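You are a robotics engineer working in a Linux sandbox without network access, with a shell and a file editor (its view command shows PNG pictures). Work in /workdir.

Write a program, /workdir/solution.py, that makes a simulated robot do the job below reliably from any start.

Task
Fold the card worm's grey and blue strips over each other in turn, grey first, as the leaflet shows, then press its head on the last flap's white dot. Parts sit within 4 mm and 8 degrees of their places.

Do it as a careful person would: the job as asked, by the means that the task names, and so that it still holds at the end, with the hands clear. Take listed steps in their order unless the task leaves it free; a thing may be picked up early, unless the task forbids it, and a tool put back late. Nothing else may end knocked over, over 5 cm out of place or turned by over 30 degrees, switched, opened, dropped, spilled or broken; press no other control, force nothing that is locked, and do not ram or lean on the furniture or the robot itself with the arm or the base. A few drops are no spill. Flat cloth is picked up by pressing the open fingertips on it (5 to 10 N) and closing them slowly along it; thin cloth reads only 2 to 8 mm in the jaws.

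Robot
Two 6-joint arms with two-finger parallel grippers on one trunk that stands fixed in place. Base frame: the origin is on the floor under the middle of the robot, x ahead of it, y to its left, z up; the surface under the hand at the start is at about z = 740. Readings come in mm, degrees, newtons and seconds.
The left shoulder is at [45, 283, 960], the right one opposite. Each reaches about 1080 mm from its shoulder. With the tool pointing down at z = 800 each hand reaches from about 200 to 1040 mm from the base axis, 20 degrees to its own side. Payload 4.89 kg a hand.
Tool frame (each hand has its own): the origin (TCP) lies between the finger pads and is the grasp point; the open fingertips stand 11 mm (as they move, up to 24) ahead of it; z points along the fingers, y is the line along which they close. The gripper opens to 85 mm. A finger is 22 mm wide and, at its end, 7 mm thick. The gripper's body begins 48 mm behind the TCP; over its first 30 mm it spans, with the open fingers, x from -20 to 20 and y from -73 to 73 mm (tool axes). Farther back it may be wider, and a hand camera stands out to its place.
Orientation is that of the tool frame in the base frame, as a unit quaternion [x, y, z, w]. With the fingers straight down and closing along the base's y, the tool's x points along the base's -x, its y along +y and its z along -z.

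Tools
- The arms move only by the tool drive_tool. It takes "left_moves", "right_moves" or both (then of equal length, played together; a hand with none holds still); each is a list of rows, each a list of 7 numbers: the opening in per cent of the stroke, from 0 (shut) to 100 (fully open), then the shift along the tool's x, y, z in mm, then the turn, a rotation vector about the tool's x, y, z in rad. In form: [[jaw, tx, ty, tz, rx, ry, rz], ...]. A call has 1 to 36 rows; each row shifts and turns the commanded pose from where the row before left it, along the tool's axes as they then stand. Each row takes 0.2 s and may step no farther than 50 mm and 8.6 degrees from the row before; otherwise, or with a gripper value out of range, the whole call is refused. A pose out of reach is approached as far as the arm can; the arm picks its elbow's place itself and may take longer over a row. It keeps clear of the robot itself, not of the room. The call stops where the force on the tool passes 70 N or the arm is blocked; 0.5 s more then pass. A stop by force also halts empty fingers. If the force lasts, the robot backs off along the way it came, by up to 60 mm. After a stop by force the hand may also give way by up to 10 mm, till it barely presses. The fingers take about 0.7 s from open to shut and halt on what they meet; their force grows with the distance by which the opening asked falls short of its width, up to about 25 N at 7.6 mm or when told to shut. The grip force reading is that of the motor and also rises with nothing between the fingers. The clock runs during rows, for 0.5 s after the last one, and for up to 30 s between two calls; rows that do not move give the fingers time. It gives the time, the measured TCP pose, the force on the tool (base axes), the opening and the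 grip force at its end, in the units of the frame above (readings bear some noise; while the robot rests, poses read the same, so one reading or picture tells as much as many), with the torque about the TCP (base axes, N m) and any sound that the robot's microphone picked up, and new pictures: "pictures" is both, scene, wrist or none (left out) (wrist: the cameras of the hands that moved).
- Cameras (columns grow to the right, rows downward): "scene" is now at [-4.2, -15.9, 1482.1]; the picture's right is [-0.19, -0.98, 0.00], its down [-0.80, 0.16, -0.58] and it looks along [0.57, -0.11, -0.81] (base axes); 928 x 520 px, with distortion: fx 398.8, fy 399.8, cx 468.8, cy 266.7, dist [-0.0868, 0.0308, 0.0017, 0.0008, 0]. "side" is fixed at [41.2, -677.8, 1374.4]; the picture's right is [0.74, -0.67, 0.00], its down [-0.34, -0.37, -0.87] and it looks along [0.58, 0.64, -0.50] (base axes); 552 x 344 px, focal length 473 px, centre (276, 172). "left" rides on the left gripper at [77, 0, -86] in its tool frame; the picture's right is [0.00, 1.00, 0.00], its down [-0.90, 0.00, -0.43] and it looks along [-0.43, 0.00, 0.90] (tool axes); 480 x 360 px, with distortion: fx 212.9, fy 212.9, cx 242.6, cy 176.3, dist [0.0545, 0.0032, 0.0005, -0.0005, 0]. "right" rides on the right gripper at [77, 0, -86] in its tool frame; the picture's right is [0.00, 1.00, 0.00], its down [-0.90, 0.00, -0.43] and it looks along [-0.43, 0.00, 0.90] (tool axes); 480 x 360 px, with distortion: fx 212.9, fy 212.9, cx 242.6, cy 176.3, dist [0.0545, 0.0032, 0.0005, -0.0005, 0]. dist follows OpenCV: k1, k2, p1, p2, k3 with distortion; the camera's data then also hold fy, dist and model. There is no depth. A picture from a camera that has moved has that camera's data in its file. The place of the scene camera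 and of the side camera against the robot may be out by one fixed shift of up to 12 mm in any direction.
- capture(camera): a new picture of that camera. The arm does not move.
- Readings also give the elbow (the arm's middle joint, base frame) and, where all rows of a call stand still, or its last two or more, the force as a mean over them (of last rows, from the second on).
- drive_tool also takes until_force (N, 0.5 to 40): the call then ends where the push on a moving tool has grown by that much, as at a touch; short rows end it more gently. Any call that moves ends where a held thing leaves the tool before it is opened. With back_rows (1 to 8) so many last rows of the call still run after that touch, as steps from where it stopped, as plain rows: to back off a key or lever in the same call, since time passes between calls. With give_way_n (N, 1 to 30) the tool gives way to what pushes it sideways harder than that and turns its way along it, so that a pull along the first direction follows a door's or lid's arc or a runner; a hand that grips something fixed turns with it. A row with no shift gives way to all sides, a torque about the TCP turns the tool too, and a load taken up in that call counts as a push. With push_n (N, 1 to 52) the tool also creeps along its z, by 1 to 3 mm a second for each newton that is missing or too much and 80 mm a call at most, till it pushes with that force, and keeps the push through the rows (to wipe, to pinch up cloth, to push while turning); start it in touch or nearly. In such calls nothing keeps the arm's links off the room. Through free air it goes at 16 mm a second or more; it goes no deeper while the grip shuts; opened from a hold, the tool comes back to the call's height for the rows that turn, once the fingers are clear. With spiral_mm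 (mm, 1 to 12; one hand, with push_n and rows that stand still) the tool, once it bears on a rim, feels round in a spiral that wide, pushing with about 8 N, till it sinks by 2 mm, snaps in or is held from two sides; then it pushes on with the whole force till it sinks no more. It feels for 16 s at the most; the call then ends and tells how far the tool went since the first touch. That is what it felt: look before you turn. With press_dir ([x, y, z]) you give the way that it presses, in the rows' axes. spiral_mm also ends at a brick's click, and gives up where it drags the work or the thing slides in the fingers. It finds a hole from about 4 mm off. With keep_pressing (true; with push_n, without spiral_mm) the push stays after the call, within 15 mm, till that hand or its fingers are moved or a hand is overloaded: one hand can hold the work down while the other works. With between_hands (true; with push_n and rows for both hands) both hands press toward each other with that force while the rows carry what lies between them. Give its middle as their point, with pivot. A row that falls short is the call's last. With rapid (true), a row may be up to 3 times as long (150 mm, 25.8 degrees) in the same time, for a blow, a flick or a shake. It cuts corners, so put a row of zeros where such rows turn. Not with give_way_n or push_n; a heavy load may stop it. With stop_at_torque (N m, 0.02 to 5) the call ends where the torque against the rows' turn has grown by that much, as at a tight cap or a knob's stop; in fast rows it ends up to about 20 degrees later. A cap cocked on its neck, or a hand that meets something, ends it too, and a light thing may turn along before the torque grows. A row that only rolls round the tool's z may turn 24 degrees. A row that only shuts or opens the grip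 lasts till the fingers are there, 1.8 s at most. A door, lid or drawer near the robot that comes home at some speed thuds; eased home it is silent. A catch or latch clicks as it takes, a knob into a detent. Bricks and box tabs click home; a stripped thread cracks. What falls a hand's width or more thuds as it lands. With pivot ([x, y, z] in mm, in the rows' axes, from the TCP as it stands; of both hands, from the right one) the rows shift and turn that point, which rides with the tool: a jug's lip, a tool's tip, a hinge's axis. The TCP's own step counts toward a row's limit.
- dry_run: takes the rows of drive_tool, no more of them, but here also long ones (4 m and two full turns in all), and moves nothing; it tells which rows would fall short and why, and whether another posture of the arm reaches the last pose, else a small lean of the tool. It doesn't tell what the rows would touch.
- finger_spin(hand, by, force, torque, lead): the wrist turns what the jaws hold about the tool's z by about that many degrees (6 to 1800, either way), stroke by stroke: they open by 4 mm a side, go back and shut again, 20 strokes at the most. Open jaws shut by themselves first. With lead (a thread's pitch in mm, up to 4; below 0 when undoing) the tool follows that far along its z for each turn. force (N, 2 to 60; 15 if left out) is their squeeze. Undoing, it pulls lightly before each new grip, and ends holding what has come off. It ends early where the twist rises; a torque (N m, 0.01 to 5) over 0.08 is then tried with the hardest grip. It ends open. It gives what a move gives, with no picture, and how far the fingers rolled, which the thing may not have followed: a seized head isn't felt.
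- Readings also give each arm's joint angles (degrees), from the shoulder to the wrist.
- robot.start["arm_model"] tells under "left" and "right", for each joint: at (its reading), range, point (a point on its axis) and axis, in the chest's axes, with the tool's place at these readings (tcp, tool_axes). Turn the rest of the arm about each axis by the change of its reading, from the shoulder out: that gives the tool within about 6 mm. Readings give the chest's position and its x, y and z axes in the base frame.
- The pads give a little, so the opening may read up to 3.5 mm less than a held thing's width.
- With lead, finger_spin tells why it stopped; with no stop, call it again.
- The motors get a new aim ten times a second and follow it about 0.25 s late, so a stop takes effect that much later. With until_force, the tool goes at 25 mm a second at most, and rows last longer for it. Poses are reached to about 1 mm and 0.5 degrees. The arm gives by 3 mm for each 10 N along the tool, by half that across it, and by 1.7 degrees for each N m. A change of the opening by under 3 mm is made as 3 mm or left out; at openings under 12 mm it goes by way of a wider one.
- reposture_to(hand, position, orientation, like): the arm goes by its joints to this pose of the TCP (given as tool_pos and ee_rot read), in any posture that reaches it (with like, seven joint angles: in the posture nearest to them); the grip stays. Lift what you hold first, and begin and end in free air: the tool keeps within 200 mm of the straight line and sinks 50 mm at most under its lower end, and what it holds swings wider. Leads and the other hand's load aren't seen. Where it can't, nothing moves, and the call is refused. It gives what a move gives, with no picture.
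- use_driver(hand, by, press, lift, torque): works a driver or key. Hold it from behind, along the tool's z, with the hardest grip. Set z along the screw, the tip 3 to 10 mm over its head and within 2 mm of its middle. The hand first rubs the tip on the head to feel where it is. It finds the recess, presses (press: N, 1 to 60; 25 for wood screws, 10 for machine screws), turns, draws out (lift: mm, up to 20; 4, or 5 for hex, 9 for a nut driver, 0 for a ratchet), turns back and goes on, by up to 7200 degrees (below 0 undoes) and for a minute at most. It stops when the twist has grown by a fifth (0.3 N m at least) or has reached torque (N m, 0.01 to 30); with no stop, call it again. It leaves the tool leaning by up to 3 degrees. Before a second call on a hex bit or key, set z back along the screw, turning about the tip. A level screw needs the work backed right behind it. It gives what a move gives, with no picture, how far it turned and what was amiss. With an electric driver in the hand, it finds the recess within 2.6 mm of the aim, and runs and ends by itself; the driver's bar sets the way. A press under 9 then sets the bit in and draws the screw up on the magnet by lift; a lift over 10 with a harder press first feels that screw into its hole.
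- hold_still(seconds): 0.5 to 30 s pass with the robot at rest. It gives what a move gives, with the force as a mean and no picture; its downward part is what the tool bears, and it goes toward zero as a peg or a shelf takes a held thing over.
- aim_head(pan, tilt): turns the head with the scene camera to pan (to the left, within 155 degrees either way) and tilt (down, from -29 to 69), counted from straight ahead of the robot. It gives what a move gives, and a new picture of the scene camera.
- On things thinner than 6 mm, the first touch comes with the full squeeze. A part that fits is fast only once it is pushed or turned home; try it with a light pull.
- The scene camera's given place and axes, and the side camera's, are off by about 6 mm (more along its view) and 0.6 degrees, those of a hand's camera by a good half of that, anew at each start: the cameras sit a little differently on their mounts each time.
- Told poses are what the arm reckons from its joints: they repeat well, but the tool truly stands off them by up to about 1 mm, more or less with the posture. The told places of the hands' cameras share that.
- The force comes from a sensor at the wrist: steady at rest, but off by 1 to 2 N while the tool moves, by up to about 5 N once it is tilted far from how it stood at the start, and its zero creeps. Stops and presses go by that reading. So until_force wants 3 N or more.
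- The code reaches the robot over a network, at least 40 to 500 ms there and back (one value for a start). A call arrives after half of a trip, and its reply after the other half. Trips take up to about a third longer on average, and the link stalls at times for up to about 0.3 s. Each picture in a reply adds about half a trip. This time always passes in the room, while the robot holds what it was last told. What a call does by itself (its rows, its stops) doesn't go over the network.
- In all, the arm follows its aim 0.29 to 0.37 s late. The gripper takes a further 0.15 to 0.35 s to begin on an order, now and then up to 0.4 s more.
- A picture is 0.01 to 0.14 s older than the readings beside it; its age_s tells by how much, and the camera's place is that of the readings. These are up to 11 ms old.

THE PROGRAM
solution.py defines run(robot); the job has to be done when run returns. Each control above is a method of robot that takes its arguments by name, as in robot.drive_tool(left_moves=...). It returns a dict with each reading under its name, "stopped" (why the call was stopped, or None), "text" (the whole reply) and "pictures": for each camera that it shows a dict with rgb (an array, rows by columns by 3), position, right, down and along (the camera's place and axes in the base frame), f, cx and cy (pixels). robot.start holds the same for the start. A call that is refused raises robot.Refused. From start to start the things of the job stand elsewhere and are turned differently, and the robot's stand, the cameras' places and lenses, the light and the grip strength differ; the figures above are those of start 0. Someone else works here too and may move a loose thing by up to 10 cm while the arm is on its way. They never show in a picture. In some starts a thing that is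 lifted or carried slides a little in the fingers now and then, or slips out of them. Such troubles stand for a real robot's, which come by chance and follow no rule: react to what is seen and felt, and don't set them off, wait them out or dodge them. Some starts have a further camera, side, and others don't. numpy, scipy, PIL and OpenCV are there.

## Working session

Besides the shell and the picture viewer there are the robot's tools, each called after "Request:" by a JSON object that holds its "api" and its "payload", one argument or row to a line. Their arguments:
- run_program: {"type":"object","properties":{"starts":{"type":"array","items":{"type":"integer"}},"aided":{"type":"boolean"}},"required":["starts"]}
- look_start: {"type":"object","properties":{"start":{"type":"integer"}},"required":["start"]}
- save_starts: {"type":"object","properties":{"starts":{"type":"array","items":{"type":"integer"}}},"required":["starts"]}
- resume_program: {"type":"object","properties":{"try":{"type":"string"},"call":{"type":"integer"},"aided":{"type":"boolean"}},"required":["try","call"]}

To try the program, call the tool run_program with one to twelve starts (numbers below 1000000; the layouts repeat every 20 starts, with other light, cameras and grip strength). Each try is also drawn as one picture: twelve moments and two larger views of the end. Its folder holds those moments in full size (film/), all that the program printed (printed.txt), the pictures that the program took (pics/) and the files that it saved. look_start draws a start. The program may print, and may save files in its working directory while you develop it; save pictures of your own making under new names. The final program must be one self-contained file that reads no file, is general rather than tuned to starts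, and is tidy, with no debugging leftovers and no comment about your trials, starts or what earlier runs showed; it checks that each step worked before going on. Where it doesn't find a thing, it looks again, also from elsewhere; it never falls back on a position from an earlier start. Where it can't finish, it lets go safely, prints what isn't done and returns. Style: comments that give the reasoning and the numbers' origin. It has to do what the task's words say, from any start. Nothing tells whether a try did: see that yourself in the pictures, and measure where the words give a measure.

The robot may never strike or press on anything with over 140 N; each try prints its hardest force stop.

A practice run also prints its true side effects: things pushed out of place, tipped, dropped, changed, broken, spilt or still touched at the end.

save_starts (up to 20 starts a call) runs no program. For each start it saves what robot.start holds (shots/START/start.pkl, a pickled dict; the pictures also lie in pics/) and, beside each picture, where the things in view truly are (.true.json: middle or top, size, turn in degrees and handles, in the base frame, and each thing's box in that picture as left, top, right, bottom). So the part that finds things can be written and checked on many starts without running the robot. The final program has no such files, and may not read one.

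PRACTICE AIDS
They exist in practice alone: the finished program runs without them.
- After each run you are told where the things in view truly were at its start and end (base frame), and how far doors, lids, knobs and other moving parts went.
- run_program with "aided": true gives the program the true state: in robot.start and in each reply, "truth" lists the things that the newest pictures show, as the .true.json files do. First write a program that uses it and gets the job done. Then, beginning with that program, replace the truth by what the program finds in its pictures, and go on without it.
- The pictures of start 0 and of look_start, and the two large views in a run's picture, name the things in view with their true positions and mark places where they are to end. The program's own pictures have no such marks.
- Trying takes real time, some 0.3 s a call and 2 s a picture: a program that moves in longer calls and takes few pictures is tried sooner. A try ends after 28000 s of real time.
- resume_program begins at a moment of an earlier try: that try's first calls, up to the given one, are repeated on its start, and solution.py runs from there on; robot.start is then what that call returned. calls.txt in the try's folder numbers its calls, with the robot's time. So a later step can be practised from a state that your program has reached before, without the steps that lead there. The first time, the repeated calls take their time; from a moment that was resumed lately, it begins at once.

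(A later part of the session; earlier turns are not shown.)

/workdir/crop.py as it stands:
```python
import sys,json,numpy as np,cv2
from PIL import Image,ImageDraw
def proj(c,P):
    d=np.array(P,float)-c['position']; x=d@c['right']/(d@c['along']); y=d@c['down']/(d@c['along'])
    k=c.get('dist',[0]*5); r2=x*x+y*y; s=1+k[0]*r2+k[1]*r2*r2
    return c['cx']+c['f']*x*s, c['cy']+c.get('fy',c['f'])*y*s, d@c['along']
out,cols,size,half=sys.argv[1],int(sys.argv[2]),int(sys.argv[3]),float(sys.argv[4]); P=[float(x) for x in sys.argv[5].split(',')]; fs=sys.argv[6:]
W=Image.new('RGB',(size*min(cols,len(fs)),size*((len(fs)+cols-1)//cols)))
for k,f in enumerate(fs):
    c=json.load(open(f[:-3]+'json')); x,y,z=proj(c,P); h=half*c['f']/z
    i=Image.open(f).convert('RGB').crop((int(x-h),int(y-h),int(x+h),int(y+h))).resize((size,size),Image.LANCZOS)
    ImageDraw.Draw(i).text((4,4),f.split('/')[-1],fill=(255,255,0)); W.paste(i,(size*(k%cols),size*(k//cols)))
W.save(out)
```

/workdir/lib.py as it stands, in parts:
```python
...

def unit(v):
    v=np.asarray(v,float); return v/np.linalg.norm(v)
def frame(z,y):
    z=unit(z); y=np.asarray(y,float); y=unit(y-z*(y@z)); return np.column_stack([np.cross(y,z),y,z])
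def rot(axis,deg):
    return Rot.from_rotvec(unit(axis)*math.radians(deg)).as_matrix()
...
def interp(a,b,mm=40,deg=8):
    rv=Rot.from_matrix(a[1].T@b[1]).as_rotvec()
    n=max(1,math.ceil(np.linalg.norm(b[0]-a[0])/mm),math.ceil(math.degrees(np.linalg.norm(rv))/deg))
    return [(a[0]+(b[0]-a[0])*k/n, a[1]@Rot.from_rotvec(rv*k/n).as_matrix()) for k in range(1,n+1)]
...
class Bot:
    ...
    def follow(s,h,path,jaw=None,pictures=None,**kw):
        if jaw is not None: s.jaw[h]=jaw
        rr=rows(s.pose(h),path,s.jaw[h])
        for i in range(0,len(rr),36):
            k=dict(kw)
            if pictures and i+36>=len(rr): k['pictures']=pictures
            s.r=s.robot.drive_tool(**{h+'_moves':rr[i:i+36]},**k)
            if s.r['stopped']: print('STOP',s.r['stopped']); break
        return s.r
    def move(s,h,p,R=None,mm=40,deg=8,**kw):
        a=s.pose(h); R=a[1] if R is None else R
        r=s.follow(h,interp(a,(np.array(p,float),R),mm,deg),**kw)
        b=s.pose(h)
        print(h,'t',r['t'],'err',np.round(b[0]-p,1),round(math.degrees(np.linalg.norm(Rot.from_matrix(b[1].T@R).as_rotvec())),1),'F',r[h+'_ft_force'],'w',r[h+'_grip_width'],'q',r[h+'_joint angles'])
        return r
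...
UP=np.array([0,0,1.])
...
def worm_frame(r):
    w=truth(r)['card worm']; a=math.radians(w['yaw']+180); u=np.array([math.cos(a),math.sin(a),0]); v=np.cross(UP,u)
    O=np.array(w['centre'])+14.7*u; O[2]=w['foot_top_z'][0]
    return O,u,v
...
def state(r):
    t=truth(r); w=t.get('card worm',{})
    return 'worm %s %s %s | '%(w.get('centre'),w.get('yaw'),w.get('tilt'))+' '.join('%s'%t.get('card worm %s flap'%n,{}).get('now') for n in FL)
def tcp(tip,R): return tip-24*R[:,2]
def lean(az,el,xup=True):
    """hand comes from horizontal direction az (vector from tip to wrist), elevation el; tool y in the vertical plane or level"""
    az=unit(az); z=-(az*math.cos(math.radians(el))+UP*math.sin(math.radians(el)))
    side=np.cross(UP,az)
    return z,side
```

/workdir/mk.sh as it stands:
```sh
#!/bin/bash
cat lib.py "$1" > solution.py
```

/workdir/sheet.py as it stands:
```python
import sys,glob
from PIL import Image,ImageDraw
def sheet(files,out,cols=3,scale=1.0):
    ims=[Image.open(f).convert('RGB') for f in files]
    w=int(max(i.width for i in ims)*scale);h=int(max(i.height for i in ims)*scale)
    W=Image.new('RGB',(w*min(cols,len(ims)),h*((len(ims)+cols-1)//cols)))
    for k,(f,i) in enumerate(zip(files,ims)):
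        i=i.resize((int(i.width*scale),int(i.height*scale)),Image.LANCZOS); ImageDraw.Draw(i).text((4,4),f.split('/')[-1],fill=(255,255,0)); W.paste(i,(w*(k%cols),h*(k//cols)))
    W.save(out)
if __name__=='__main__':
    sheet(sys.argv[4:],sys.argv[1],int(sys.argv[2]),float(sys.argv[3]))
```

View /tmp/s.png

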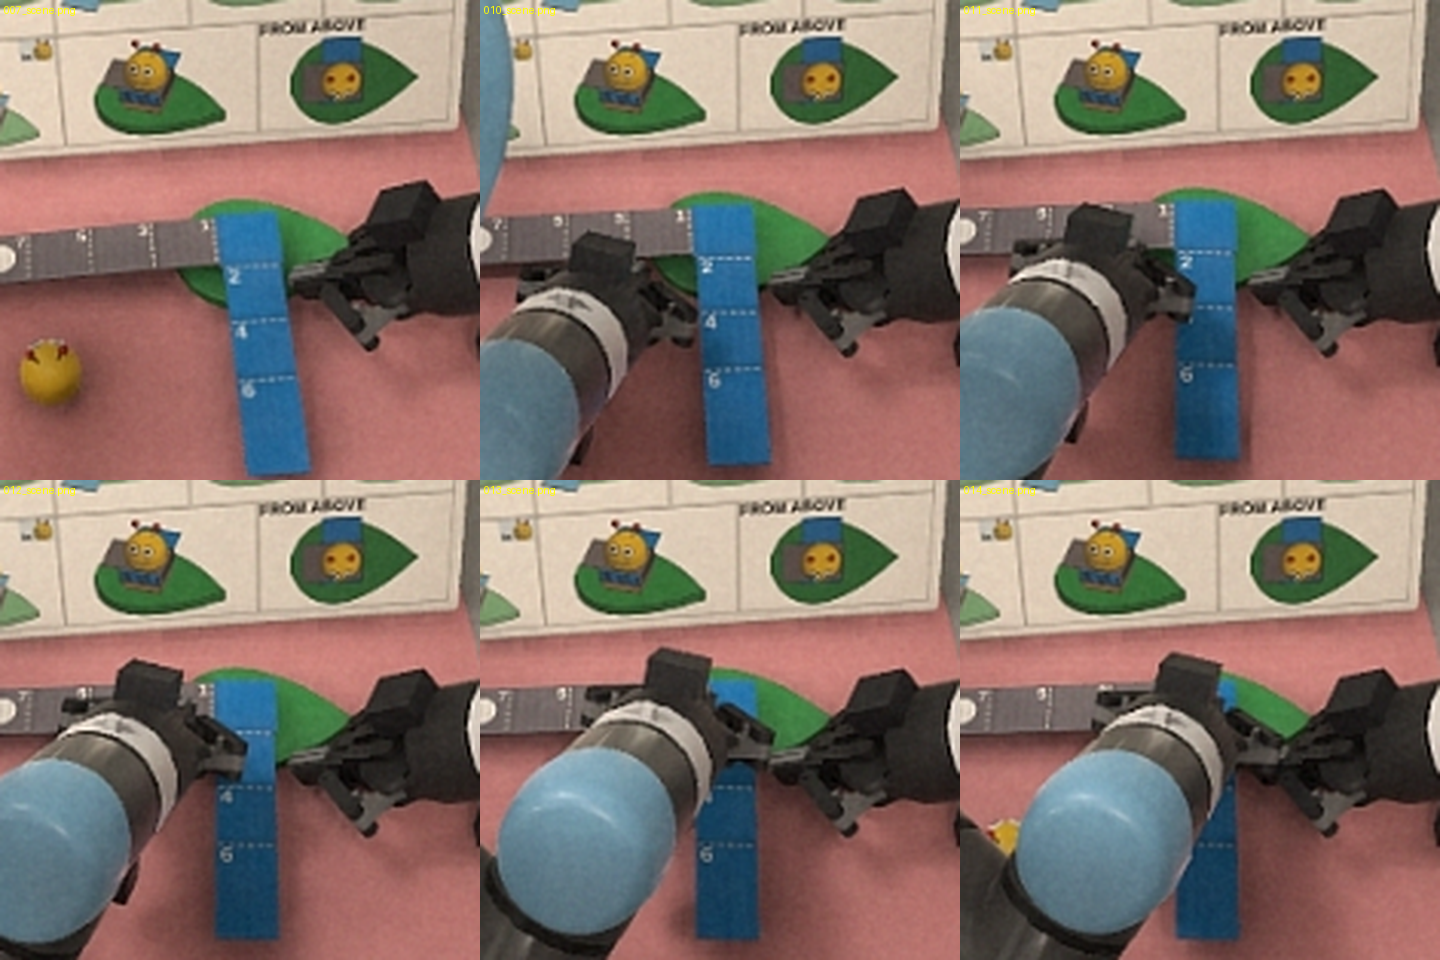

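```bash
cd /workdir; cat > dev.py <<'EOF'
import json,numpy as np,cv2,math
from PIL import Image,ImageDraw
def load(f):
    c=json.load(open(f[:-3]+'json')); c={k:(np.array(v,float) if isinstance(v,list) else v) for k,v in c.items()}
    c['rgb']=np.array(Image.open(f).convert('RGB')); return c
def project(c,P):
    d=np.asarray(P,float)-c['position']; z=d@c['along']; x=d@c['right']/z; y=d@c['down']/z
    k=c.get('dist',np.zeros(5)); r2=x*x+y*y; s=1+k[0]*r2+k[1]*r2*r2
    xd=x*s+2*k[2]*x*y+k[3]*(r2+2*x*x); yd=y*s+k[2]*(r2+2*y*y)+2*k[3]*x*y
    return np.stack([c['cx']+c['f']*xd,c['cy']+c.get('fy',c['f'])*yd],-1)
def rectify(c,O,a,b,ar,br,s=4,grid=10):
    A,B=np.meshgrid(np.arange(ar[0],ar[1],1/s),np.arange(br[1],br[0],-1/s))
    P=np.array(O)+A[...,None]*a+B[...,None]*b; m=project(c,P).astype('f4')
    im=cv2.remap(c['rgb'],m[...,0],m[...,1],cv2.INTER_CUBIC)
    if grid:
        for x in range(int(math.ceil(ar[0]/grid))*grid,ar[1],grid):
            for y in range(int(math.ceil(br[0]/grid))*grid,br[1],grid):
                cv2.circle(im,(int((x-ar[0])*s),int((br[1]-y)*s)),2 if x%50==0 and y%50==0 else 1,(255,255,0) if x and y else (255,0,0),-1)
    return im
EOF
python3 -c "
from dev import *
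a=math.radians(80.2);u=np.array([math.cos(a),math.sin(a),0]);v=np.cross([0,0,1],u)
c=load('runs/002_start0/pics/003_right.png');c2=load('runs/002_start0/pics/005_right.png')
i1=rectify(c,[554.2,-24.5,761],u,v,(-100,70),(-60,60),5)
i2=rectify(c2,[554.2,-24.5,774],u,v,(-100,70),(-60,60),5)
i3=rectify(c,[554.2,-24.5,768],u,v,(-100,240),(-40,50),5)
Image.fromarray(np.vstack([np.hstack([i1,i2]),i3])).save('/tmp/s.png')
# finger
c=load('runs/003_start0/pics/013_right.png')
i1=rectify(c,[539.8,12.9,777.7],np.array([1,0,0]),np.array([0,0,1]),(-90,90),(-30,170),4)
c=load('runs/003_start0/pics/010_right.png');P=np.array([554.2,-24.5,799])+70*u+70*v
i2=rectify(c,P,np.array([1,0,0]),np.array([0,0,1]),(-90,90),(-30,170),4)
Image.fromarray((255*(np.hstack([i1,i2])/255)**0.5).astype('u1')).save('/tmp/c.png')
"
```

```text
(no output)
```

View /tmp/s.png

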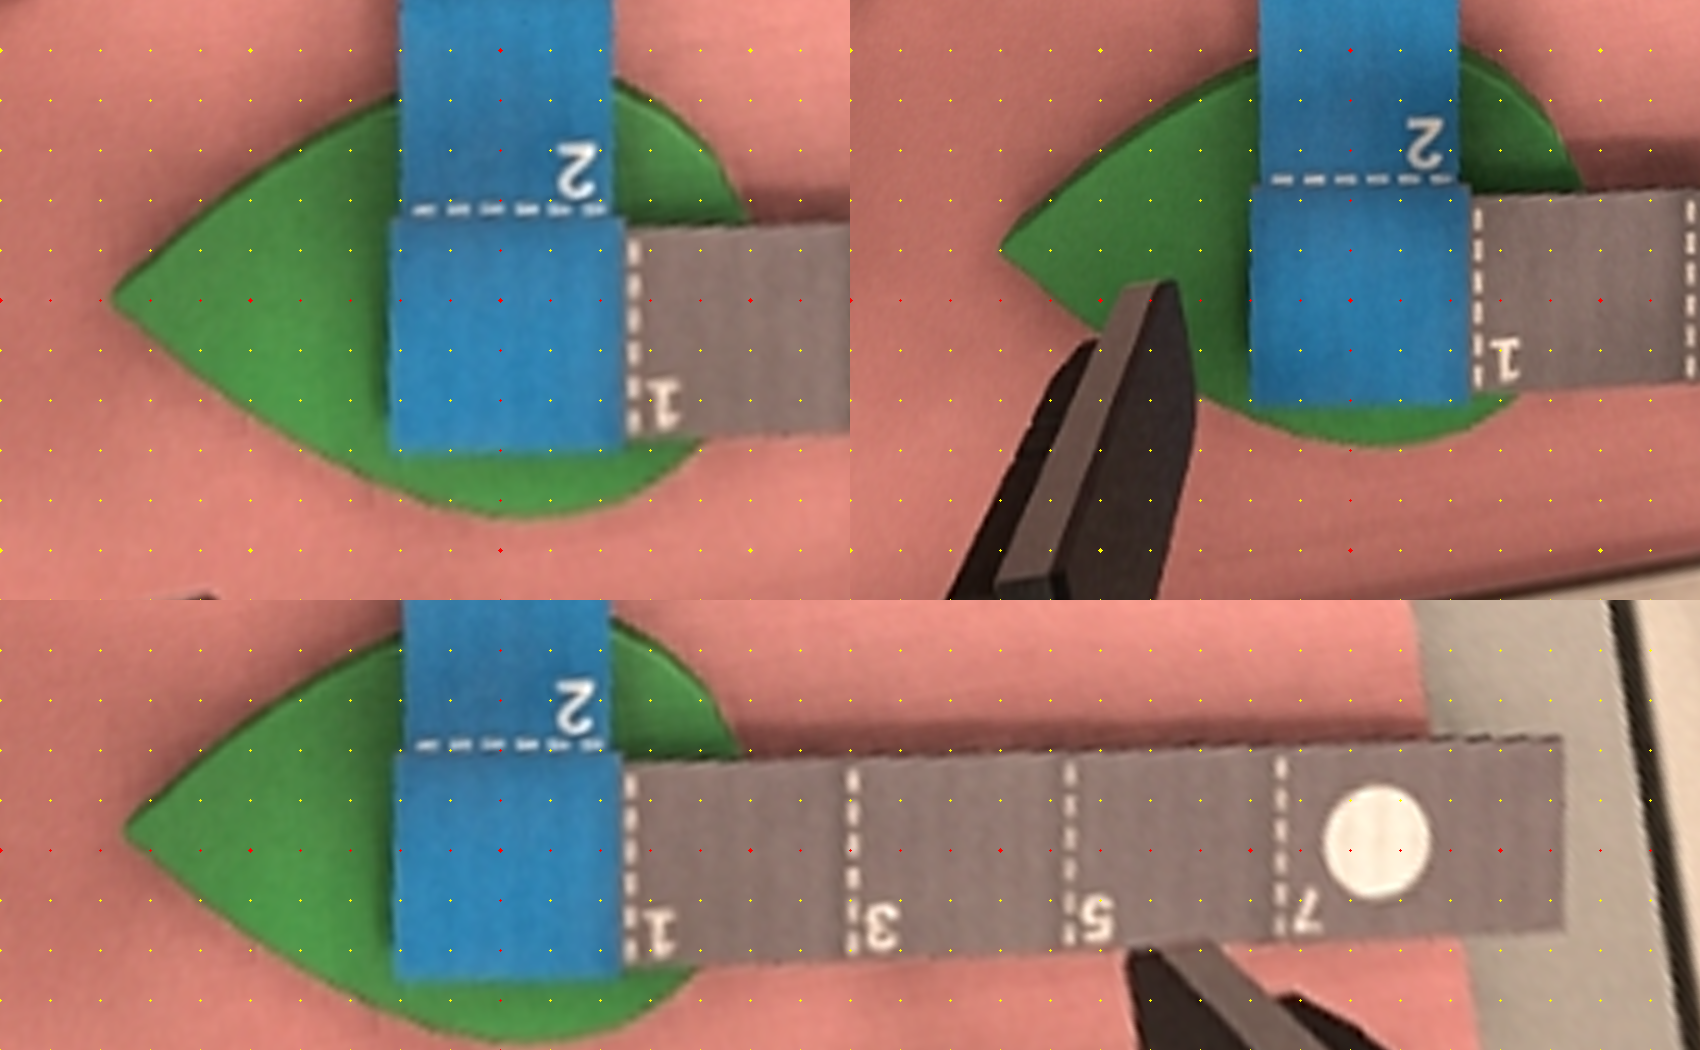

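View /tmp/c.png

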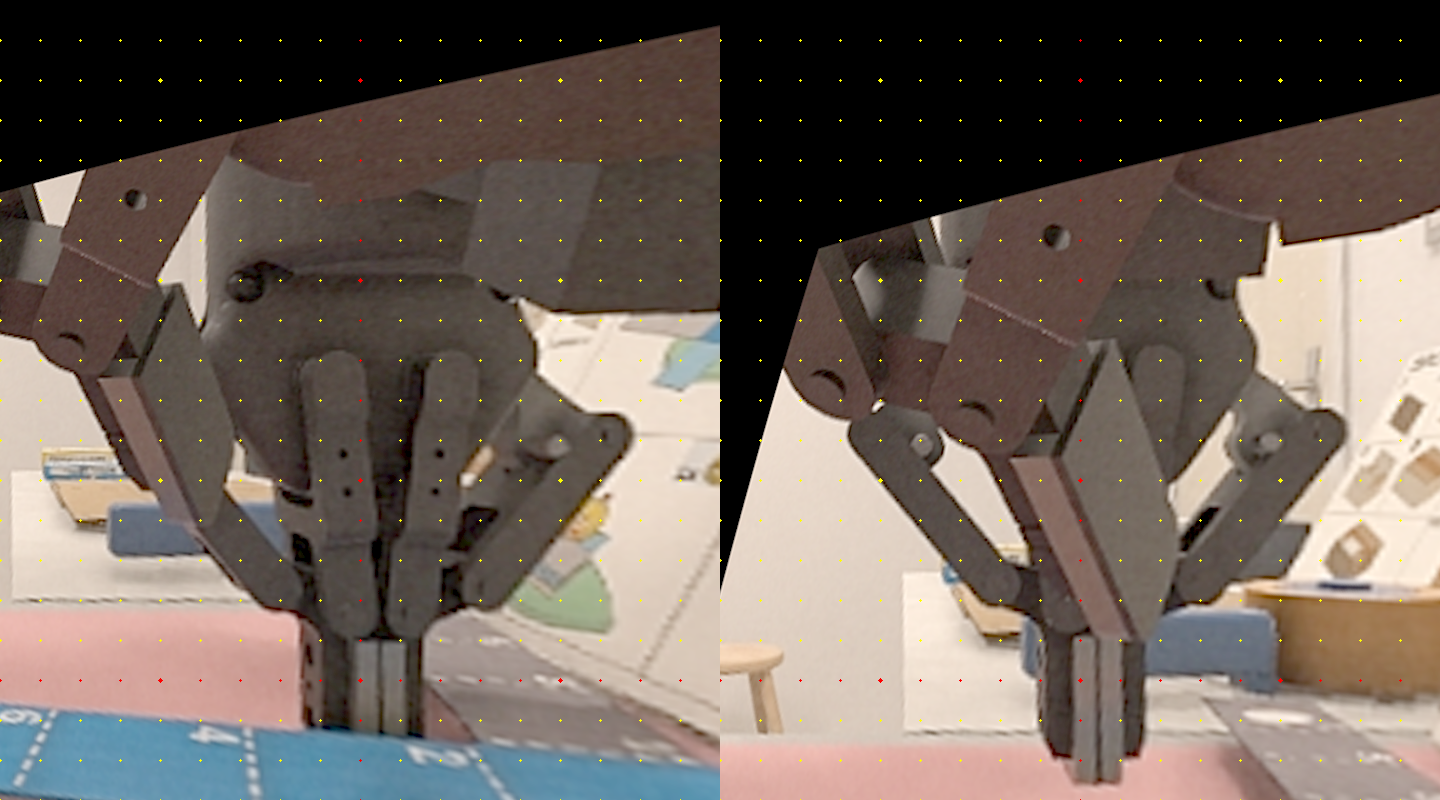

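```bash
cd /workdir
cat >> lib.py <<'EOF'
def hand(az,el,roll=0):
    """az: tip->wrist horizontal; roll 0: camera on top, 180: beneath"""
    z,s=lean(az,el); R=frame(z,s)
    if R[2,0]<0: R=frame(z,-s)
    return R@rot([0,0,1],roll)
EOF
cat > e1.py <<'EOF'
def run(robot):
    b=Bot(robot)
    O,u,v=worm_frame(robot.start)
    D=frame([0,0,-1],[0,1,0])
    b.move('left',[400,250,1000],D,jaw=0)
    b.move('right',[400,-330,1000],D,jaw=0)
    Rr=hand(-u,55,90)
    hold=O-48*u+UP*16
    b.move('right',tcp(hold+UP*40,Rr),Rr)
    b.move('right',tcp(hold+UP*6,Rr),Rr)
    r=b.move('right',tcp(hold-UP*10,Rr),Rr,mm=2,until_force=4); print(r['right_tool_pos'])
    r=robot.drive_tool(right_moves=[[0,0,0,0,0,0,0]]*8,push_n=10,press_dir=list(Rr.T@-UP),keep_pressing=True,pictures='both'); b.r=r
    d=v; s=u; H=O+22.5*d+UP*27
    def e(a): return d*math.cos(math.radians(a))+UP*math.sin(math.radians(a))
    R=hand(s,45,0)
    p0=O+d*65+s*36+UP*10
    b.move('left',tcp(p0+UP*90,R),R)
    b.move('left',tcp(p0,R),R,mm=20)
    p0=p0-s*13
    r=b.move('left',tcp(p0,R),R,mm=10,pictures='both'); print('#',state(r))
    a0=-20
    for a1 in (10,40,90,130,160):
        path=[]
        for a in np.linspace(a0,a1,1+int((a1-a0)/6+1))[1:]:
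            rr=np.interp(a,[-20,10,40,160],[46,42,34,30])
            path.append((tcp(H+e(a)*rr+s*np.interp(a,[-20,20,160],[23,12,6]),R),R))
        r=b.follow('left',path,pictures='scene'); print('#',a1,state(r),r['left_ft_force'],r['right_ft_force']); a0=a1
    for x,F in ((0,2),(0,8),(10,8),(10,20),(10,35)):
        b.move('left',tcp(O+UP*45+d*x+s*6,R),R,mm=10)
        r=b.move('left',tcp(O+UP*15+d*x+s*6,R),mm=2,until_force=4)
        if F>2: b.r=robot.drive_tool(left_moves=[[0,0,0,0,0,0,0]]*12,push_n=F,press_dir=list(R.T@-UP),keep_pressing=True)
        r=robot.capture(camera='scene'); print('#press',x,F,state(r),b.r['left_tool_pos'],b.r['left_ft_force'])
        b.move('left',tcp(O+UP*50+d*x+s*6,R),R,mm=10)
        r=b.move('left',tcp(H+UP*40+d*10+s*6,R),mm=10,pictures='scene'); print('#free',state(r))
        b.move('left',tcp(H+UP*30-d*15+s*6,R),R,mm=10)
EOF
sed -i "s/^        print(h,'t',r\['t'\]/        if VERB: print(h,'t',r['t']/; s/^def unit/VERB=False\ndef unit/; s/print('STOP',s.r\['stopped'\])/print('STOP',s.r['stopped'][:70])/" lib.py
./mk.sh e1.py
```

```text
(no output)
```

Request:
{"api": "run_program", "payload": {
  "starts": [9],
  "aided": true
}}

```text
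start 9: the program ran to its end; ended at 78 s after 48 calls; force stops 0; side effects: worm card is still touched; worm card blue1 is still touched; picture: runs/006_start9/film.png
truly, at the start (base frame, mm): card worm middle [469.0, -77.0, 762.0], turned -86.0 degrees; worm head middle [371.0, 79.0, 772.0], turned 98.0 degrees; concertina leaflet middle [669.0, -19.0, 882.0], turned -86.0 degrees; blue tape gun middle [564.0, 327.0, 769.0], turned 5.0 degrees; card worm last grey flap middle [455.0, 126.0, 766.0], turned to -0.0 degrees (shut -180.0, open 0.0); card worm third grey flap middle [459.0, 72.0, 769.0], turned to -0.0 degrees (shut 180.0, open 0.0); card worm second grey flap middle [462.0, 27.0, 771.0], turned to -0.6 degrees (shut -180.0, open 0.0); card worm first grey flap middle [465.0, -18.0, 773.0], turned to -2.1 degrees (shut 180.0, open 0.0); concertina project board middle [511.0, -29.0, 744.0], turned -86.0 degrees; card worm first blue flap middle [423.0, -66.0, 774.0], turned to -0.5 degrees (shut 180.0, open 0.0); card worm second blue flap middle [378.0, -69.0, 773.0], turned to -0.0 degrees (shut -180.0, open 0.0)
truly, at the end (base frame, mm): card worm middle [469.0, -77.0, 762.0], turned -86.0 degrees; worm head middle [371.0, 79.0, 772.0], turned 98.0 degrees; card worm first blue flap middle [461.0, -63.0, 793.0], turned to 136.4 degrees (shut 180.0, open 0.0); card worm second blue flap middle [493.0, -61.0, 824.0], turned to -0.0 degrees (shut -180.0, open 0.0); card worm first grey flap middle [465.0, -18.0, 773.0], turned to -2.1 degrees (shut 180.0, open 0.0); card worm second grey flap middle [462.0, 27.0, 771.0], turned to -0.6 degrees (shut -180.0, open 0.0); card worm third blue flap middle [534.0, -58.0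, 864.0], turned to -0.8 degrees (shut 180.0, open 0.0); concertina project board middle [511.0, -29.0, 744.0], turned -86.0 degrees; card worm third grey flap middle [459.0, 72.0, 769.0], turned to -0.0 degrees (shut 180.0, open 0.0); card worm last grey flap middle [455.0, 126.0, 766.0], turned to -0.0 degrees (shut -180.0, open 0.0); concertina leaflet middle [670.0, -19.0, 882.0], turned -86.0 degrees; blue tape gun middle [564.0, 327.0, 769.0], turned 5.0 degrees
truly, parts that move: card worm last grey flap turns from -180 (shut) to 0 (open) degrees: -0 at the start, -0 to -0 on the way, -0 at the end; card worm third grey flap turns from 180 (shut) to 0 (open) degrees: -0 at the start, -0 to -0 on the way, -0 at the end; card worm second grey flap turns from -180 (shut) to 0 (open) degrees: -0.6 at the start, -0.6 to -0.6 on the way, -0.6 at the end; card worm first grey flap turns from 180 (shut) to 0 (open) degrees: -2.1 at the start, -2.1 to -2.1 on the way, -2.1 at the end; card worm first blue flap turns from 180 (shut) to 0 (open) degrees: -0.5 at the start, -0.5 to 184 on the way, 136.4 at the end; card worm second blue flap turns from -180 (shut) to 0 (open) degrees: -0 at the start, -12.8 to 1 on the way, -0 at the end; brown carton right bottom flap turns from 90 (shut) to 0 (open) degrees: -0 at the start, -0 to -0 on the way, -0 at the end; card worm third blue flap turns from 180 (shut) to 0 (open) degrees: -0 at the start, -8.2 to 0.1 on the way, -0.8 at the end
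[471.8, -128.7, 801.2]
# worm [469.0, -77.0, 762.0] -86.0 0 | -2.1 -0.5 -0.6 -0.0 -0.0 -0.0 -0.0
# 10 worm [469.0, -77.0, 762.0] -86.0 0 | -2.1 42.8 -0.6 0.4 -0.0 0.1 -0.0 [-1.9, 0.2, -1.1] [-1.7, 0.8, 9.5]
# 40 worm [469.0, -77.0, 762.0] -86.0 0 | -2.1 75.3 -0.6 0.6 -0.0 0.1 -0.0 [-1.8, -1.1, -0.7] [-1.5, 0.8, 9.4]
# 90 worm [469.0, -77.0, 762.0] -86.0 0 | -2.1 113.0 -0.6 0.9 -0.0 0.1 -0.0 [-1.8, -0.8, 0.1] [-1.7, 0.6, 9.6]
# 130 worm [469.0, -77.0, 762.0] -86.0 0 | -2.1 151.6 -0.6 1.0 -0.0 0.1 -0.0 [-1.7, -1.0, 0.3] [-1.6, 0.8, 9.9]
# 160 worm [469.0, -77.0, 762.0] -86.0 0 | -2.1 179.3 -0.6 -8.5 -0.0 -5.1 -0.0 [-1.4, -0.7, 0.4] [-1.5, 0.8, 9.5]
STOP stopped in row 7 (left hand): the force on the tool changed by as much
#press 0 2 worm [469.0, -77.0, 762.0] -86.0 0 | -2.1 183.5 -0.6 -12.2 -0.0 -8.0 -0.0 [466.2, -39.4, 801.7] [-0.3, -0.8, 1.0]
#free worm [469.0, -77.0, 762.0] -86.0 0 | -2.1 103.5 -0.6 -0.2 -0.0 -0.9 -0.0
STOP stopped in row 7 (left hand): the force on the tool changed by as much
#press 0 8 worm [469.0, -77.0, 762.0] -86.0 0 | -2.1 184.0 -0.6 -12.8 -0.0 -8.2 -0.0 [466.5, -39.0, 801.1] [-1.5, -1.2, 7.4]
#free worm [469.0, -77.0, 762.0] -86.0 0 | -2.1 113.6 -0.6 -0.3 -0.0 -1.0 -0.0
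STOP stopped in row 7 (left hand): the force on the tool changed by as much
#press 10 8 worm [469.0, -77.0, 762.0] -86.0 0 | -2.1 184.0 -0.6 -12.8 -0.0 -8.1 -0.0 [456.7, -40.5, 801.7] [-1.7, -1.3, 7.9]
#free worm [469.0, -77.0, 762.0] -86.0 0 | -2.1 115.6 -0.6 -0.2 -0.0 -0.9 -0.0
STOP stopped in row 7 (left hand): the force on the tool changed by as much
#press 10 20 worm [469.0, -77.0, 762.0] -86.0 0 | -2.1 184.0 -0.6 -12.8 -0.0 -8.1 -0.0 [456.6, -40.0, 801.7] [-3.2, -1.4, 19.1]
#free worm [469.0, -77.0, 762.0] -86.0 0 | -2.1 116.4 -0.6 0.0 -0.0 -0.8 -0.0
STOP stopped in row 8 (left hand): the force on the tool changed by as much
#press 10 35 worm [469.0, -77.0, 762.0] -86.0 0 | -2.1 184.0 -0.6 -12.8 -0.0 -8.1 -0.0 [456.3, -39.8, 801.4] [-3.9, -0.9, 33.6]
#free worm [469.0, -77.0, 762.0] -86.0 0 | -2.1 116.7 -0.6 -0.0 -0.0 -0.8 -0.0
```

```bash
cd /workdir; cat > e1.py <<'EOF'
def run(robot):
    b=Bot(robot)
    O,u,v=worm_frame(robot.start)
    D=frame([0,0,-1],[0,1,0])
    b.move('left',[400,250,1000],D,jaw=0)
    b.move('right',[400,-330,1000],D,jaw=0)
    d=u; s=v; H=O+22.5*d+UP*26
    Rr=hand(-s,68,180)
    Rr=hand(-s,68,0)
    hold=O-30*s+UP*16
    hold=O-33*s+UP*16
    b.move('right',tcp(hold+UP*60,Rr),Rr,deg=8)
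    print(b.r['right_joint angles'],b.r['right_tool_pos'],tcp(hold+UP*60,Rr))
    b.move('right',tcp(hold+UP*14,Rr),Rr)
    r=b.move('right',tcp(hold-UP*10,Rr),Rr,mm=2,until_force=4); print(r['right_tool_pos'])
    r=robot.drive_tool(right_moves=[[0,0,0,0,0,0,0]]*8,push_n=10,press_dir=list(Rr.T@-UP),keep_pressing=True,pictures='both'); b.r=r
    def e(a): return d*math.cos(math.radians(a))+UP*math.sin(math.radians(a))
    R=hand(s,45,0)
    p0=O+d*68+s*36+UP*10
    b.move('left',tcp(p0+UP*90,R),R)
    b.move('left',tcp(p0,R),R,mm=20)
    p0=p0-s*12
    r=b.move('left',tcp(p0,R),R,mm=10,pictures='both'); print('#',state(r))
    a0=-20
    for a1 in (10,40,90,130,160):
        path=[]
        for a in np.linspace(a0,a1,1+int((a1-a0)/6+1))[1:]:
            rr=np.interp(a,[-20,10,40,160],[48,44,34,30])
            path.append((tcp(H+e(a)*rr+s*np.interp(a,[-20,20,160],[24,14,10]),R),R))
        r=b.follow('left',path,pictures='scene'); print('#',a1,state(r),r['left_ft_force'],r['right_ft_force']); a0=a1
    for x,F,T in ((0,2,0),(0,8,1),(14,20,1),(20,20,1),(-10,20,25)):
        b.move('left',tcp(O+UP*45+d*x+s*8,R),R,mm=10)
        r=b.move('left',tcp(O+UP*15+d*x+s*8,R),mm=2,until_force=4)
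        if F>2: b.r=robot.drive_tool(left_moves=[[0,0,0,0,0,0,0]]*12,push_n=F,press_dir=list(R.T@-UP),keep_pressing=True); robot.hold_still(seconds=T)
        r=robot.capture(camera='scene'); print('#press',x,F,state(r),b.r['left_tool_pos'],b.r['left_ft_force'],[l for l in b.r['text'].split('\n') if 'sound' in l or 'hear' in l])
        b.move('left',tcp(O+UP*50+d*x+s*8,R),R,mm=10)
        r=b.move('left',tcp(H+UP*40+d*15+s*10,R),mm=10,pictures='scene'); print('#free',state(r))
        robot.hold_still(seconds=10); r=robot.capture(camera='scene'); print('#later',state(r))
        b.move('left',tcp(H+UP*30-d*15+s*10,R),R,mm=10)
EOF
./mk.sh e1.py
```

```text
(no output)
```

Request:
{"api": "run_program", "payload": {
  "starts": [9],
  "aided": true
}}

```text
start 9: the program ran to its end; ended at 164 s after 62 calls; force stops 0; side effects: worm card is still touched; worm card grey4 is still touched; picture: runs/007_start9/film.png
truly, at the start (base frame, mm): card worm middle [469.0, -77.0, 762.0], turned -86.0 degrees; worm head middle [371.0, 79.0, 772.0], turned 98.0 degrees; concertina leaflet middle [669.0, -19.0, 882.0], turned -86.0 degrees; blue tape gun middle [564.0, 327.0, 769.0], turned 5.0 degrees; card worm last grey flap middle [455.0, 126.0, 766.0], turned to -0.0 degrees (shut -180.0, open 0.0); card worm third grey flap middle [459.0, 72.0, 769.0], turned to -0.0 degrees (shut 180.0, open 0.0); card worm second grey flap middle [462.0, 27.0, 771.0], turned to -0.6 degrees (shut -180.0, open 0.0); card worm first grey flap middle [465.0, -18.0, 773.0], turned to -2.1 degrees (shut 180.0, open 0.0); concertina project board middle [511.0, -29.0, 744.0], turned -86.0 degrees; card worm first blue flap middle [423.0, -66.0, 774.0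], turned to -0.5 degrees (shut 180.0, open 0.0); card worm second blue flap middle [378.0, -69.0, 773.0], turned to -0.0 degrees (shut -180.0, open 0.0)
truly, at the end (base frame, mm): card worm middle [470.0, -77.0, 762.0], turned -86.0 degrees; worm head middle [372.0, 79.0, 772.0], turned 98.0 degrees; card worm second grey flap middle [470.0, -77.0, 820.0], turned to -74.7 degrees (shut -180.0, open 0.0); card worm first grey flap middle [469.0, -60.0, 785.0], turned to 154.0 degrees (shut 180.0, open 0.0); card worm third grey flap middle [469.0, -64.0, 862.0], turned to -12.1 degrees (shut 180.0, open 0.0); concertina project board middle [512.0, -29.0, 744.0], turned -86.0 degrees; card worm first blue flap middle [424.0, -66.0, 773.0], turned to -0.7 degrees (shut 180.0, open 0.0); card worm second blue flap middle [379.0, -69.0, 773.0], turned to -0.1 degrees (shut -180.0, open 0.0); card worm last grey flap middle [467.0, -42.0, 912.0], turned to -1.8 degrees (shut -180.0, open 0.0); card worm third blue flap middle [322.0, -73.0, 772.0], turned to -0.0 degrees (shut 180.0, open 0.0); concertina leaflet middle [670.0, -19.0, 882.0], turned -86.0 degrees; blue tape gun middle [564.0, 327.0, 769.0], turned 5.0 degrees
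truly, parts that move: card worm last grey flap turns from -180 (shut) to 0 (open) degrees: -0 at the start, -5.2 to -0 on the way, -1.8 at the end; card worm third grey flap turns from 180 (shut) to 0 (open) degrees: -0 at the start, -27.7 to 0.3 on the way, -12.1 at the end; card worm second grey flap turns from -180 (shut) to 0 (open) degrees: -0.6 at the start, -107.6 to 0.1 on the way, -74.7 at the end; card worm first grey flap turns from 180 (shut) to 0 (open) degrees: -2.1 at the start, -2.2 to 184 on the way, 154 at the end; card worm first blue flap turns from 180 (shut) to 0 (open) degrees: -0.5 at the start, -0.8 to -0.5 on the way, -0.7 at the end; card worm second blue flap turns from -180 (shut) to 0 (open) degrees: -0 at the start, -0.1 to -0 on the way, -0.1 at the end; brown carton right bottom flap turns from 90 (shut) to 0 (open) degrees: -0 at the start, -0 to -0 on the way, -0 at the end; card worm third blue flap turns from 180 (shut) to 0 (open) degrees: -0 at the start, -0 to -0 on the way, -0 at the end
[509.7, -59.4, 787.2]
# worm [469.0, -77.0, 762.0] -86.0 0 | -2.2 -0.8 -0.7 -0.1 -0.0 -0.0 -0.0
# 10 worm [471.0, -77.0, 766.0] -86.0 6 | 24.8 -0.7 -0.6 -0.1 -0.0 -0.0 -0.0 [-1.1, 0.4, 1.3] [-0.5, -0.2, 10.6]
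# 40 worm [470.0, -77.0, 765.0] -86.0 4 | 67.6 -0.7 0.1 -0.1 0.3 -0.0 -0.0 [-0.6, 1.0, 1.5] [-1.5, 0.0, 10.5]
# 90 worm [469.0, -77.0, 762.0] -86.0 1 | 110.2 -0.7 -21.4 -0.1 -5.8 -0.0 -0.0 [-1.1, 1.3, 2.0] [-3.0, 0.2, 10.7]
# 130 worm [469.0, -77.0, 762.0] -86.0 0 | 149.5 -0.7 -73.3 -0.1 -6.0 -0.0 -0.2 [-0.3, 1.2, 2.4] [-3.0, 0.0, 10.6]
# 160 worm [469.0, -77.0, 762.0] -86.0 0 | 178.0 -0.7 -99.7 -0.1 -8.2 -0.0 -2.7 [-0.5, 0.3, 2.7] [-3.0, 0.0, 10.9]
STOP stopped in row 9 (left hand): the force on the tool changed by as much
#press 0 2 worm [469.0, -77.0, 762.0] -86.0 0 | 184.0 -0.7 -106.7 -0.1 -5.8 -0.0 -2.5 [442.8, -64.0, 799.6] [0.0, -0.1, 2.8] []
#free worm [469.0, -77.0, 762.0] -86.0 0 | 105.1 -0.7 -53.0 -0.1 -1.5 -0.0 -1.5
#later worm [469.0, -77.0, 762.0] -86.0 0 | 105.0 -0.7 -52.5 -0.1 -1.5 -0.0 -1.5
STOP stopped in row 9 (left hand): the force on the tool changed by as much
#press 0 8 worm [470.0, -77.0, 762.0] -86.0 0 | 184.0 -0.7 -107.2 -0.1 -5.4 -0.0 -1.6 [442.6, -64.4, 799.3] [-2.5, 0.9, 7.4] []
#free worm [470.0, -77.0, 762.0] -86.0 0 | 107.4 -0.7 -60.4 -0.1 -1.5 -0.0 -1.5
#later worm [470.0, -77.0, 762.0] -86.0 0 | 107.4 -0.7 -60.2 -0.1 -1.5 -0.0 -1.5
STOP stopped in row 8 (left hand): the force on the tool changed by as much
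#press 14 20 worm [470.0, -77.0, 762.0] -86.0 0 | 184.0 -0.7 -107.6 -0.1 -4.9 -0.0 -1.4 [441.7, -50.9, 799.8] [-0.7, 3.4, 20.5] []
#free worm [470.0, -77.0, 762.0] -86.0 0 | 152.4 -0.7 -78.2 -0.1 -2.9 -0.0 -1.4
#later worm [470.0, -77.0, 762.0] -86.0 0 | 150.2 -0.7 -75.9 -0.1 -2.6 -0.0 -1.4
STOP stopped in row 8 (left hand): the force on the tool changed by as much
#press 20 20 worm [470.0, -77.0, 762.0] -86.0 0 | 184.0 -0.7 -107.6 -0.1 -4.8 -0.0 -1.5 [441.2, -44.3, 800.2] [-0.3, 2.7, 18.6] []
#free worm [470.0, -77.0, 762.0] -86.0 0 | 152.6 -0.7 -78.4 -0.1 -2.9 -0.0 -1.5
#later worm [470.0, -77.0, 762.0] -86.0 0 | 150.4 -0.7 -76.1 -0.1 -2.6 -0.0 -1.5
STOP stopped in row 9 (left hand): the force on the tool changed by as much
#press -10 20 worm [470.0, -77.0, 762.0] -86.0 0 | 184.0 -0.7 -96.5 -0.1 -20.6 -0.0 -4.0 [443.4, -74.7, 799.0] [-1.3, 2.8, 19.7] []
#free worm [470.0, -77.0, 762.0] -86.0 0 | 157.1 -0.7 -77.6 -0.1 -12.6 -0.0 -1.9
#later worm [470.0, -77.0, 762.0] -86.0 0 | 154.3 -0.7 -75.0 -0.1 -12.1 -0.0 -1.8
```

```bash
cd /workdir; ls runs/007_start9/pics/*scene.png | wc -l; python3 crop.py /tmp/s.png 4 400 170 465,-60,820 $(ls runs/007_start9/pics/*scene.png | sed -n '3p;4p;6p;7p;9p;10p;15p;16p')
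```

```text
23
```

View /tmp/s.png

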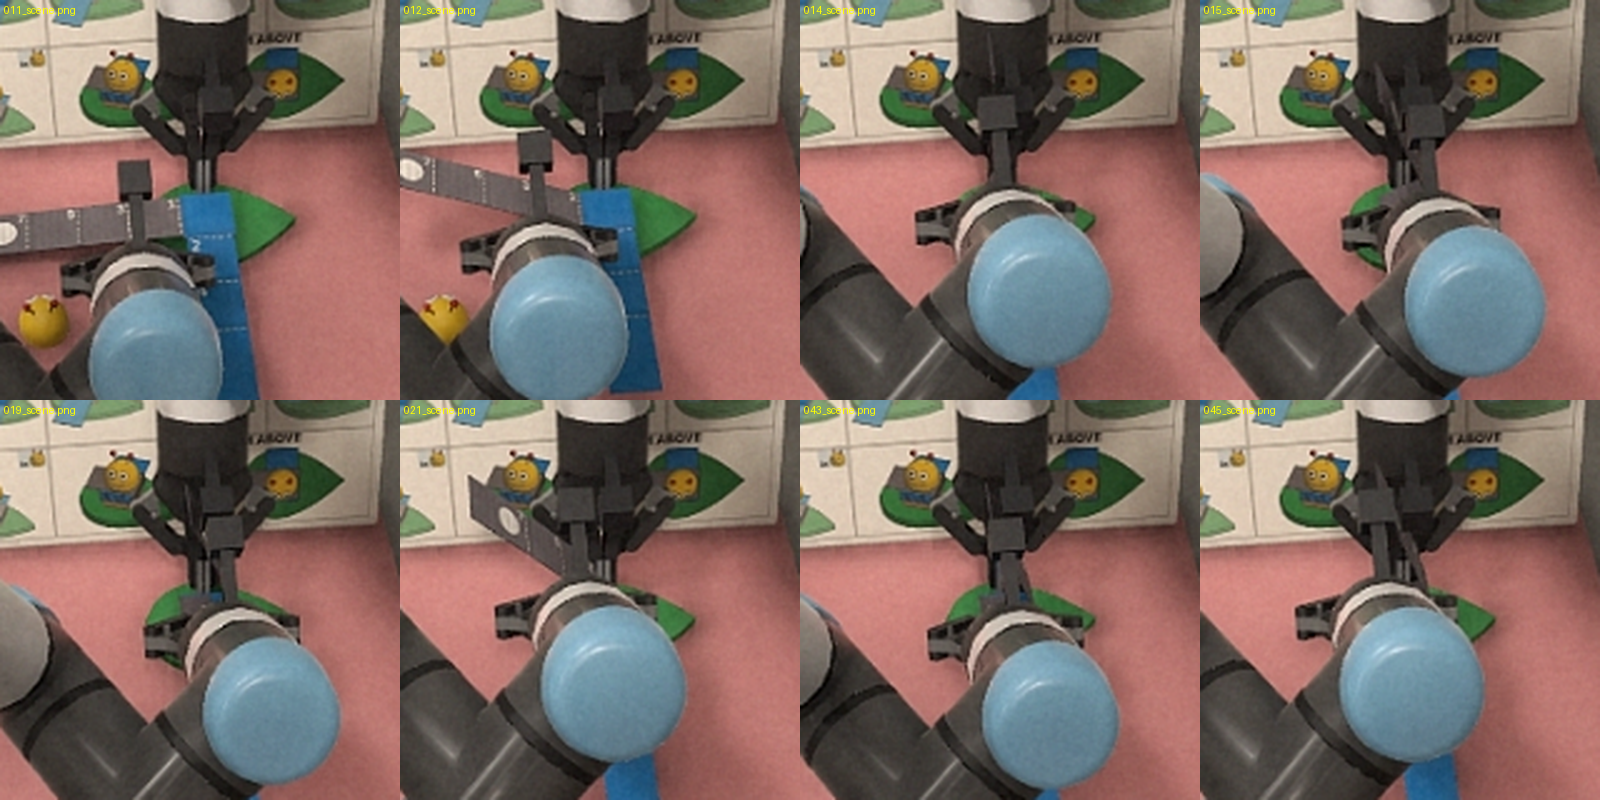

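```bash
cd /workdir
cat > e1.py <<'EOF'
def run(robot):
    b=Bot(robot)
    O,u,v=worm_frame(robot.start)
    D=frame([0,0,-1],[0,1,0])
    b.move('left',[400,250,1000],D,jaw=0)
    b.move('right',[400,-330,1000],D,jaw=0)
    d=u; s=v; H=O+22.5*d+UP*26
    Rr=hand(-s,72,180)
    hold=O-33*s+UP*16
    b.move('right',tcp(hold+UP*150-u*50+v*50,D),D@rot([0,0,1],-90),deg=8)
    b.move('right',tcp(hold+UP*80,Rr),Rr,deg=8)
    print(b.r['right_joint angles'],b.r['right_tool_pos'],tcp(hold+UP*80,Rr))
    b.move('right',tcp(hold+UP*14,Rr),Rr)
    r=b.move('right',tcp(hold-UP*10,Rr),Rr,mm=2,until_force=4); print(r['right_tool_pos'])
    r=robot.drive_tool(right_moves=[[0,0,0,0,0,0,0]]*8,push_n=14,press_dir=list(Rr.T@-UP),keep_pressing=True,pictures='both'); b.r=r
    def e(a): return d*math.cos(math.radians(a))+UP*math.sin(math.radians(a))
    R=hand(s,42,0)
    p0=O+d*68+s*36+UP*10
    b.move('left',tcp(p0+UP*90,R),R)
    b.move('left',tcp(p0,R),R,mm=20)
    p0=p0-s*12
    r=b.move('left',tcp(p0,R),R,mm=10,pictures='both'); print('#',state(r))
    a0=-20
    for a1 in (10,40,90,160):
        path=[]
        for a in np.linspace(a0,a1,1+int((a1-a0)/6+1))[1:]:
            rr=np.interp(a,[-20,10,40,160],[48,44,34,30])
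            path.append((tcp(H+e(a)*rr+s*np.interp(a,[-20,20,160],[24,16,12]),R),R))
        r=b.follow('left',path,pictures='scene'); print('#',a1,state(r),r['left_ft_force'],r['right_ft_force']); a0=a1
    for x,F in ((8,25),(16,2),(16,5),(16,8),(16,12),(16,16),(16,22),(16,30),(16,45)):
        b.move('left',tcp(O+UP*45+d*x+s*8,R),R,mm=10)
        r=b.move('left',tcp(O+UP*15+d*x+s*8,R),mm=1,until_force=3)
        if F>2: b.r=robot.drive_tool(left_moves=[[0,0,0,0,0,0,0]]*12,push_n=F,press_dir=list(R.T@-UP),keep_pressing=True)
        r=robot.capture(camera='scene'); print('#press',x,F,state(r)[28:],b.r['left_ft_force'],[l for l in b.r['text'].split('\n') if 'sound' in l or 'hear' in l])
        b.move('left',tcp(O+UP*50+d*x+s*8,R),R,mm=10)
        r=b.move('left',tcp(H+UP*40+d*15+s*12,R),mm=10,pictures='scene'); print('#free',state(r)[28:])
        b.move('left',tcp(H+UP*30-d*15+s*12,R),R,mm=10)
EOF
sed -i "s/print('STOP',s.r\['stopped'\]\[:70\])/('asked' in s.r['stopped']) or print('STOP',s.r['stopped'][:150])/" lib.py
./mk.sh e1.py
```

```text
(no output)
```

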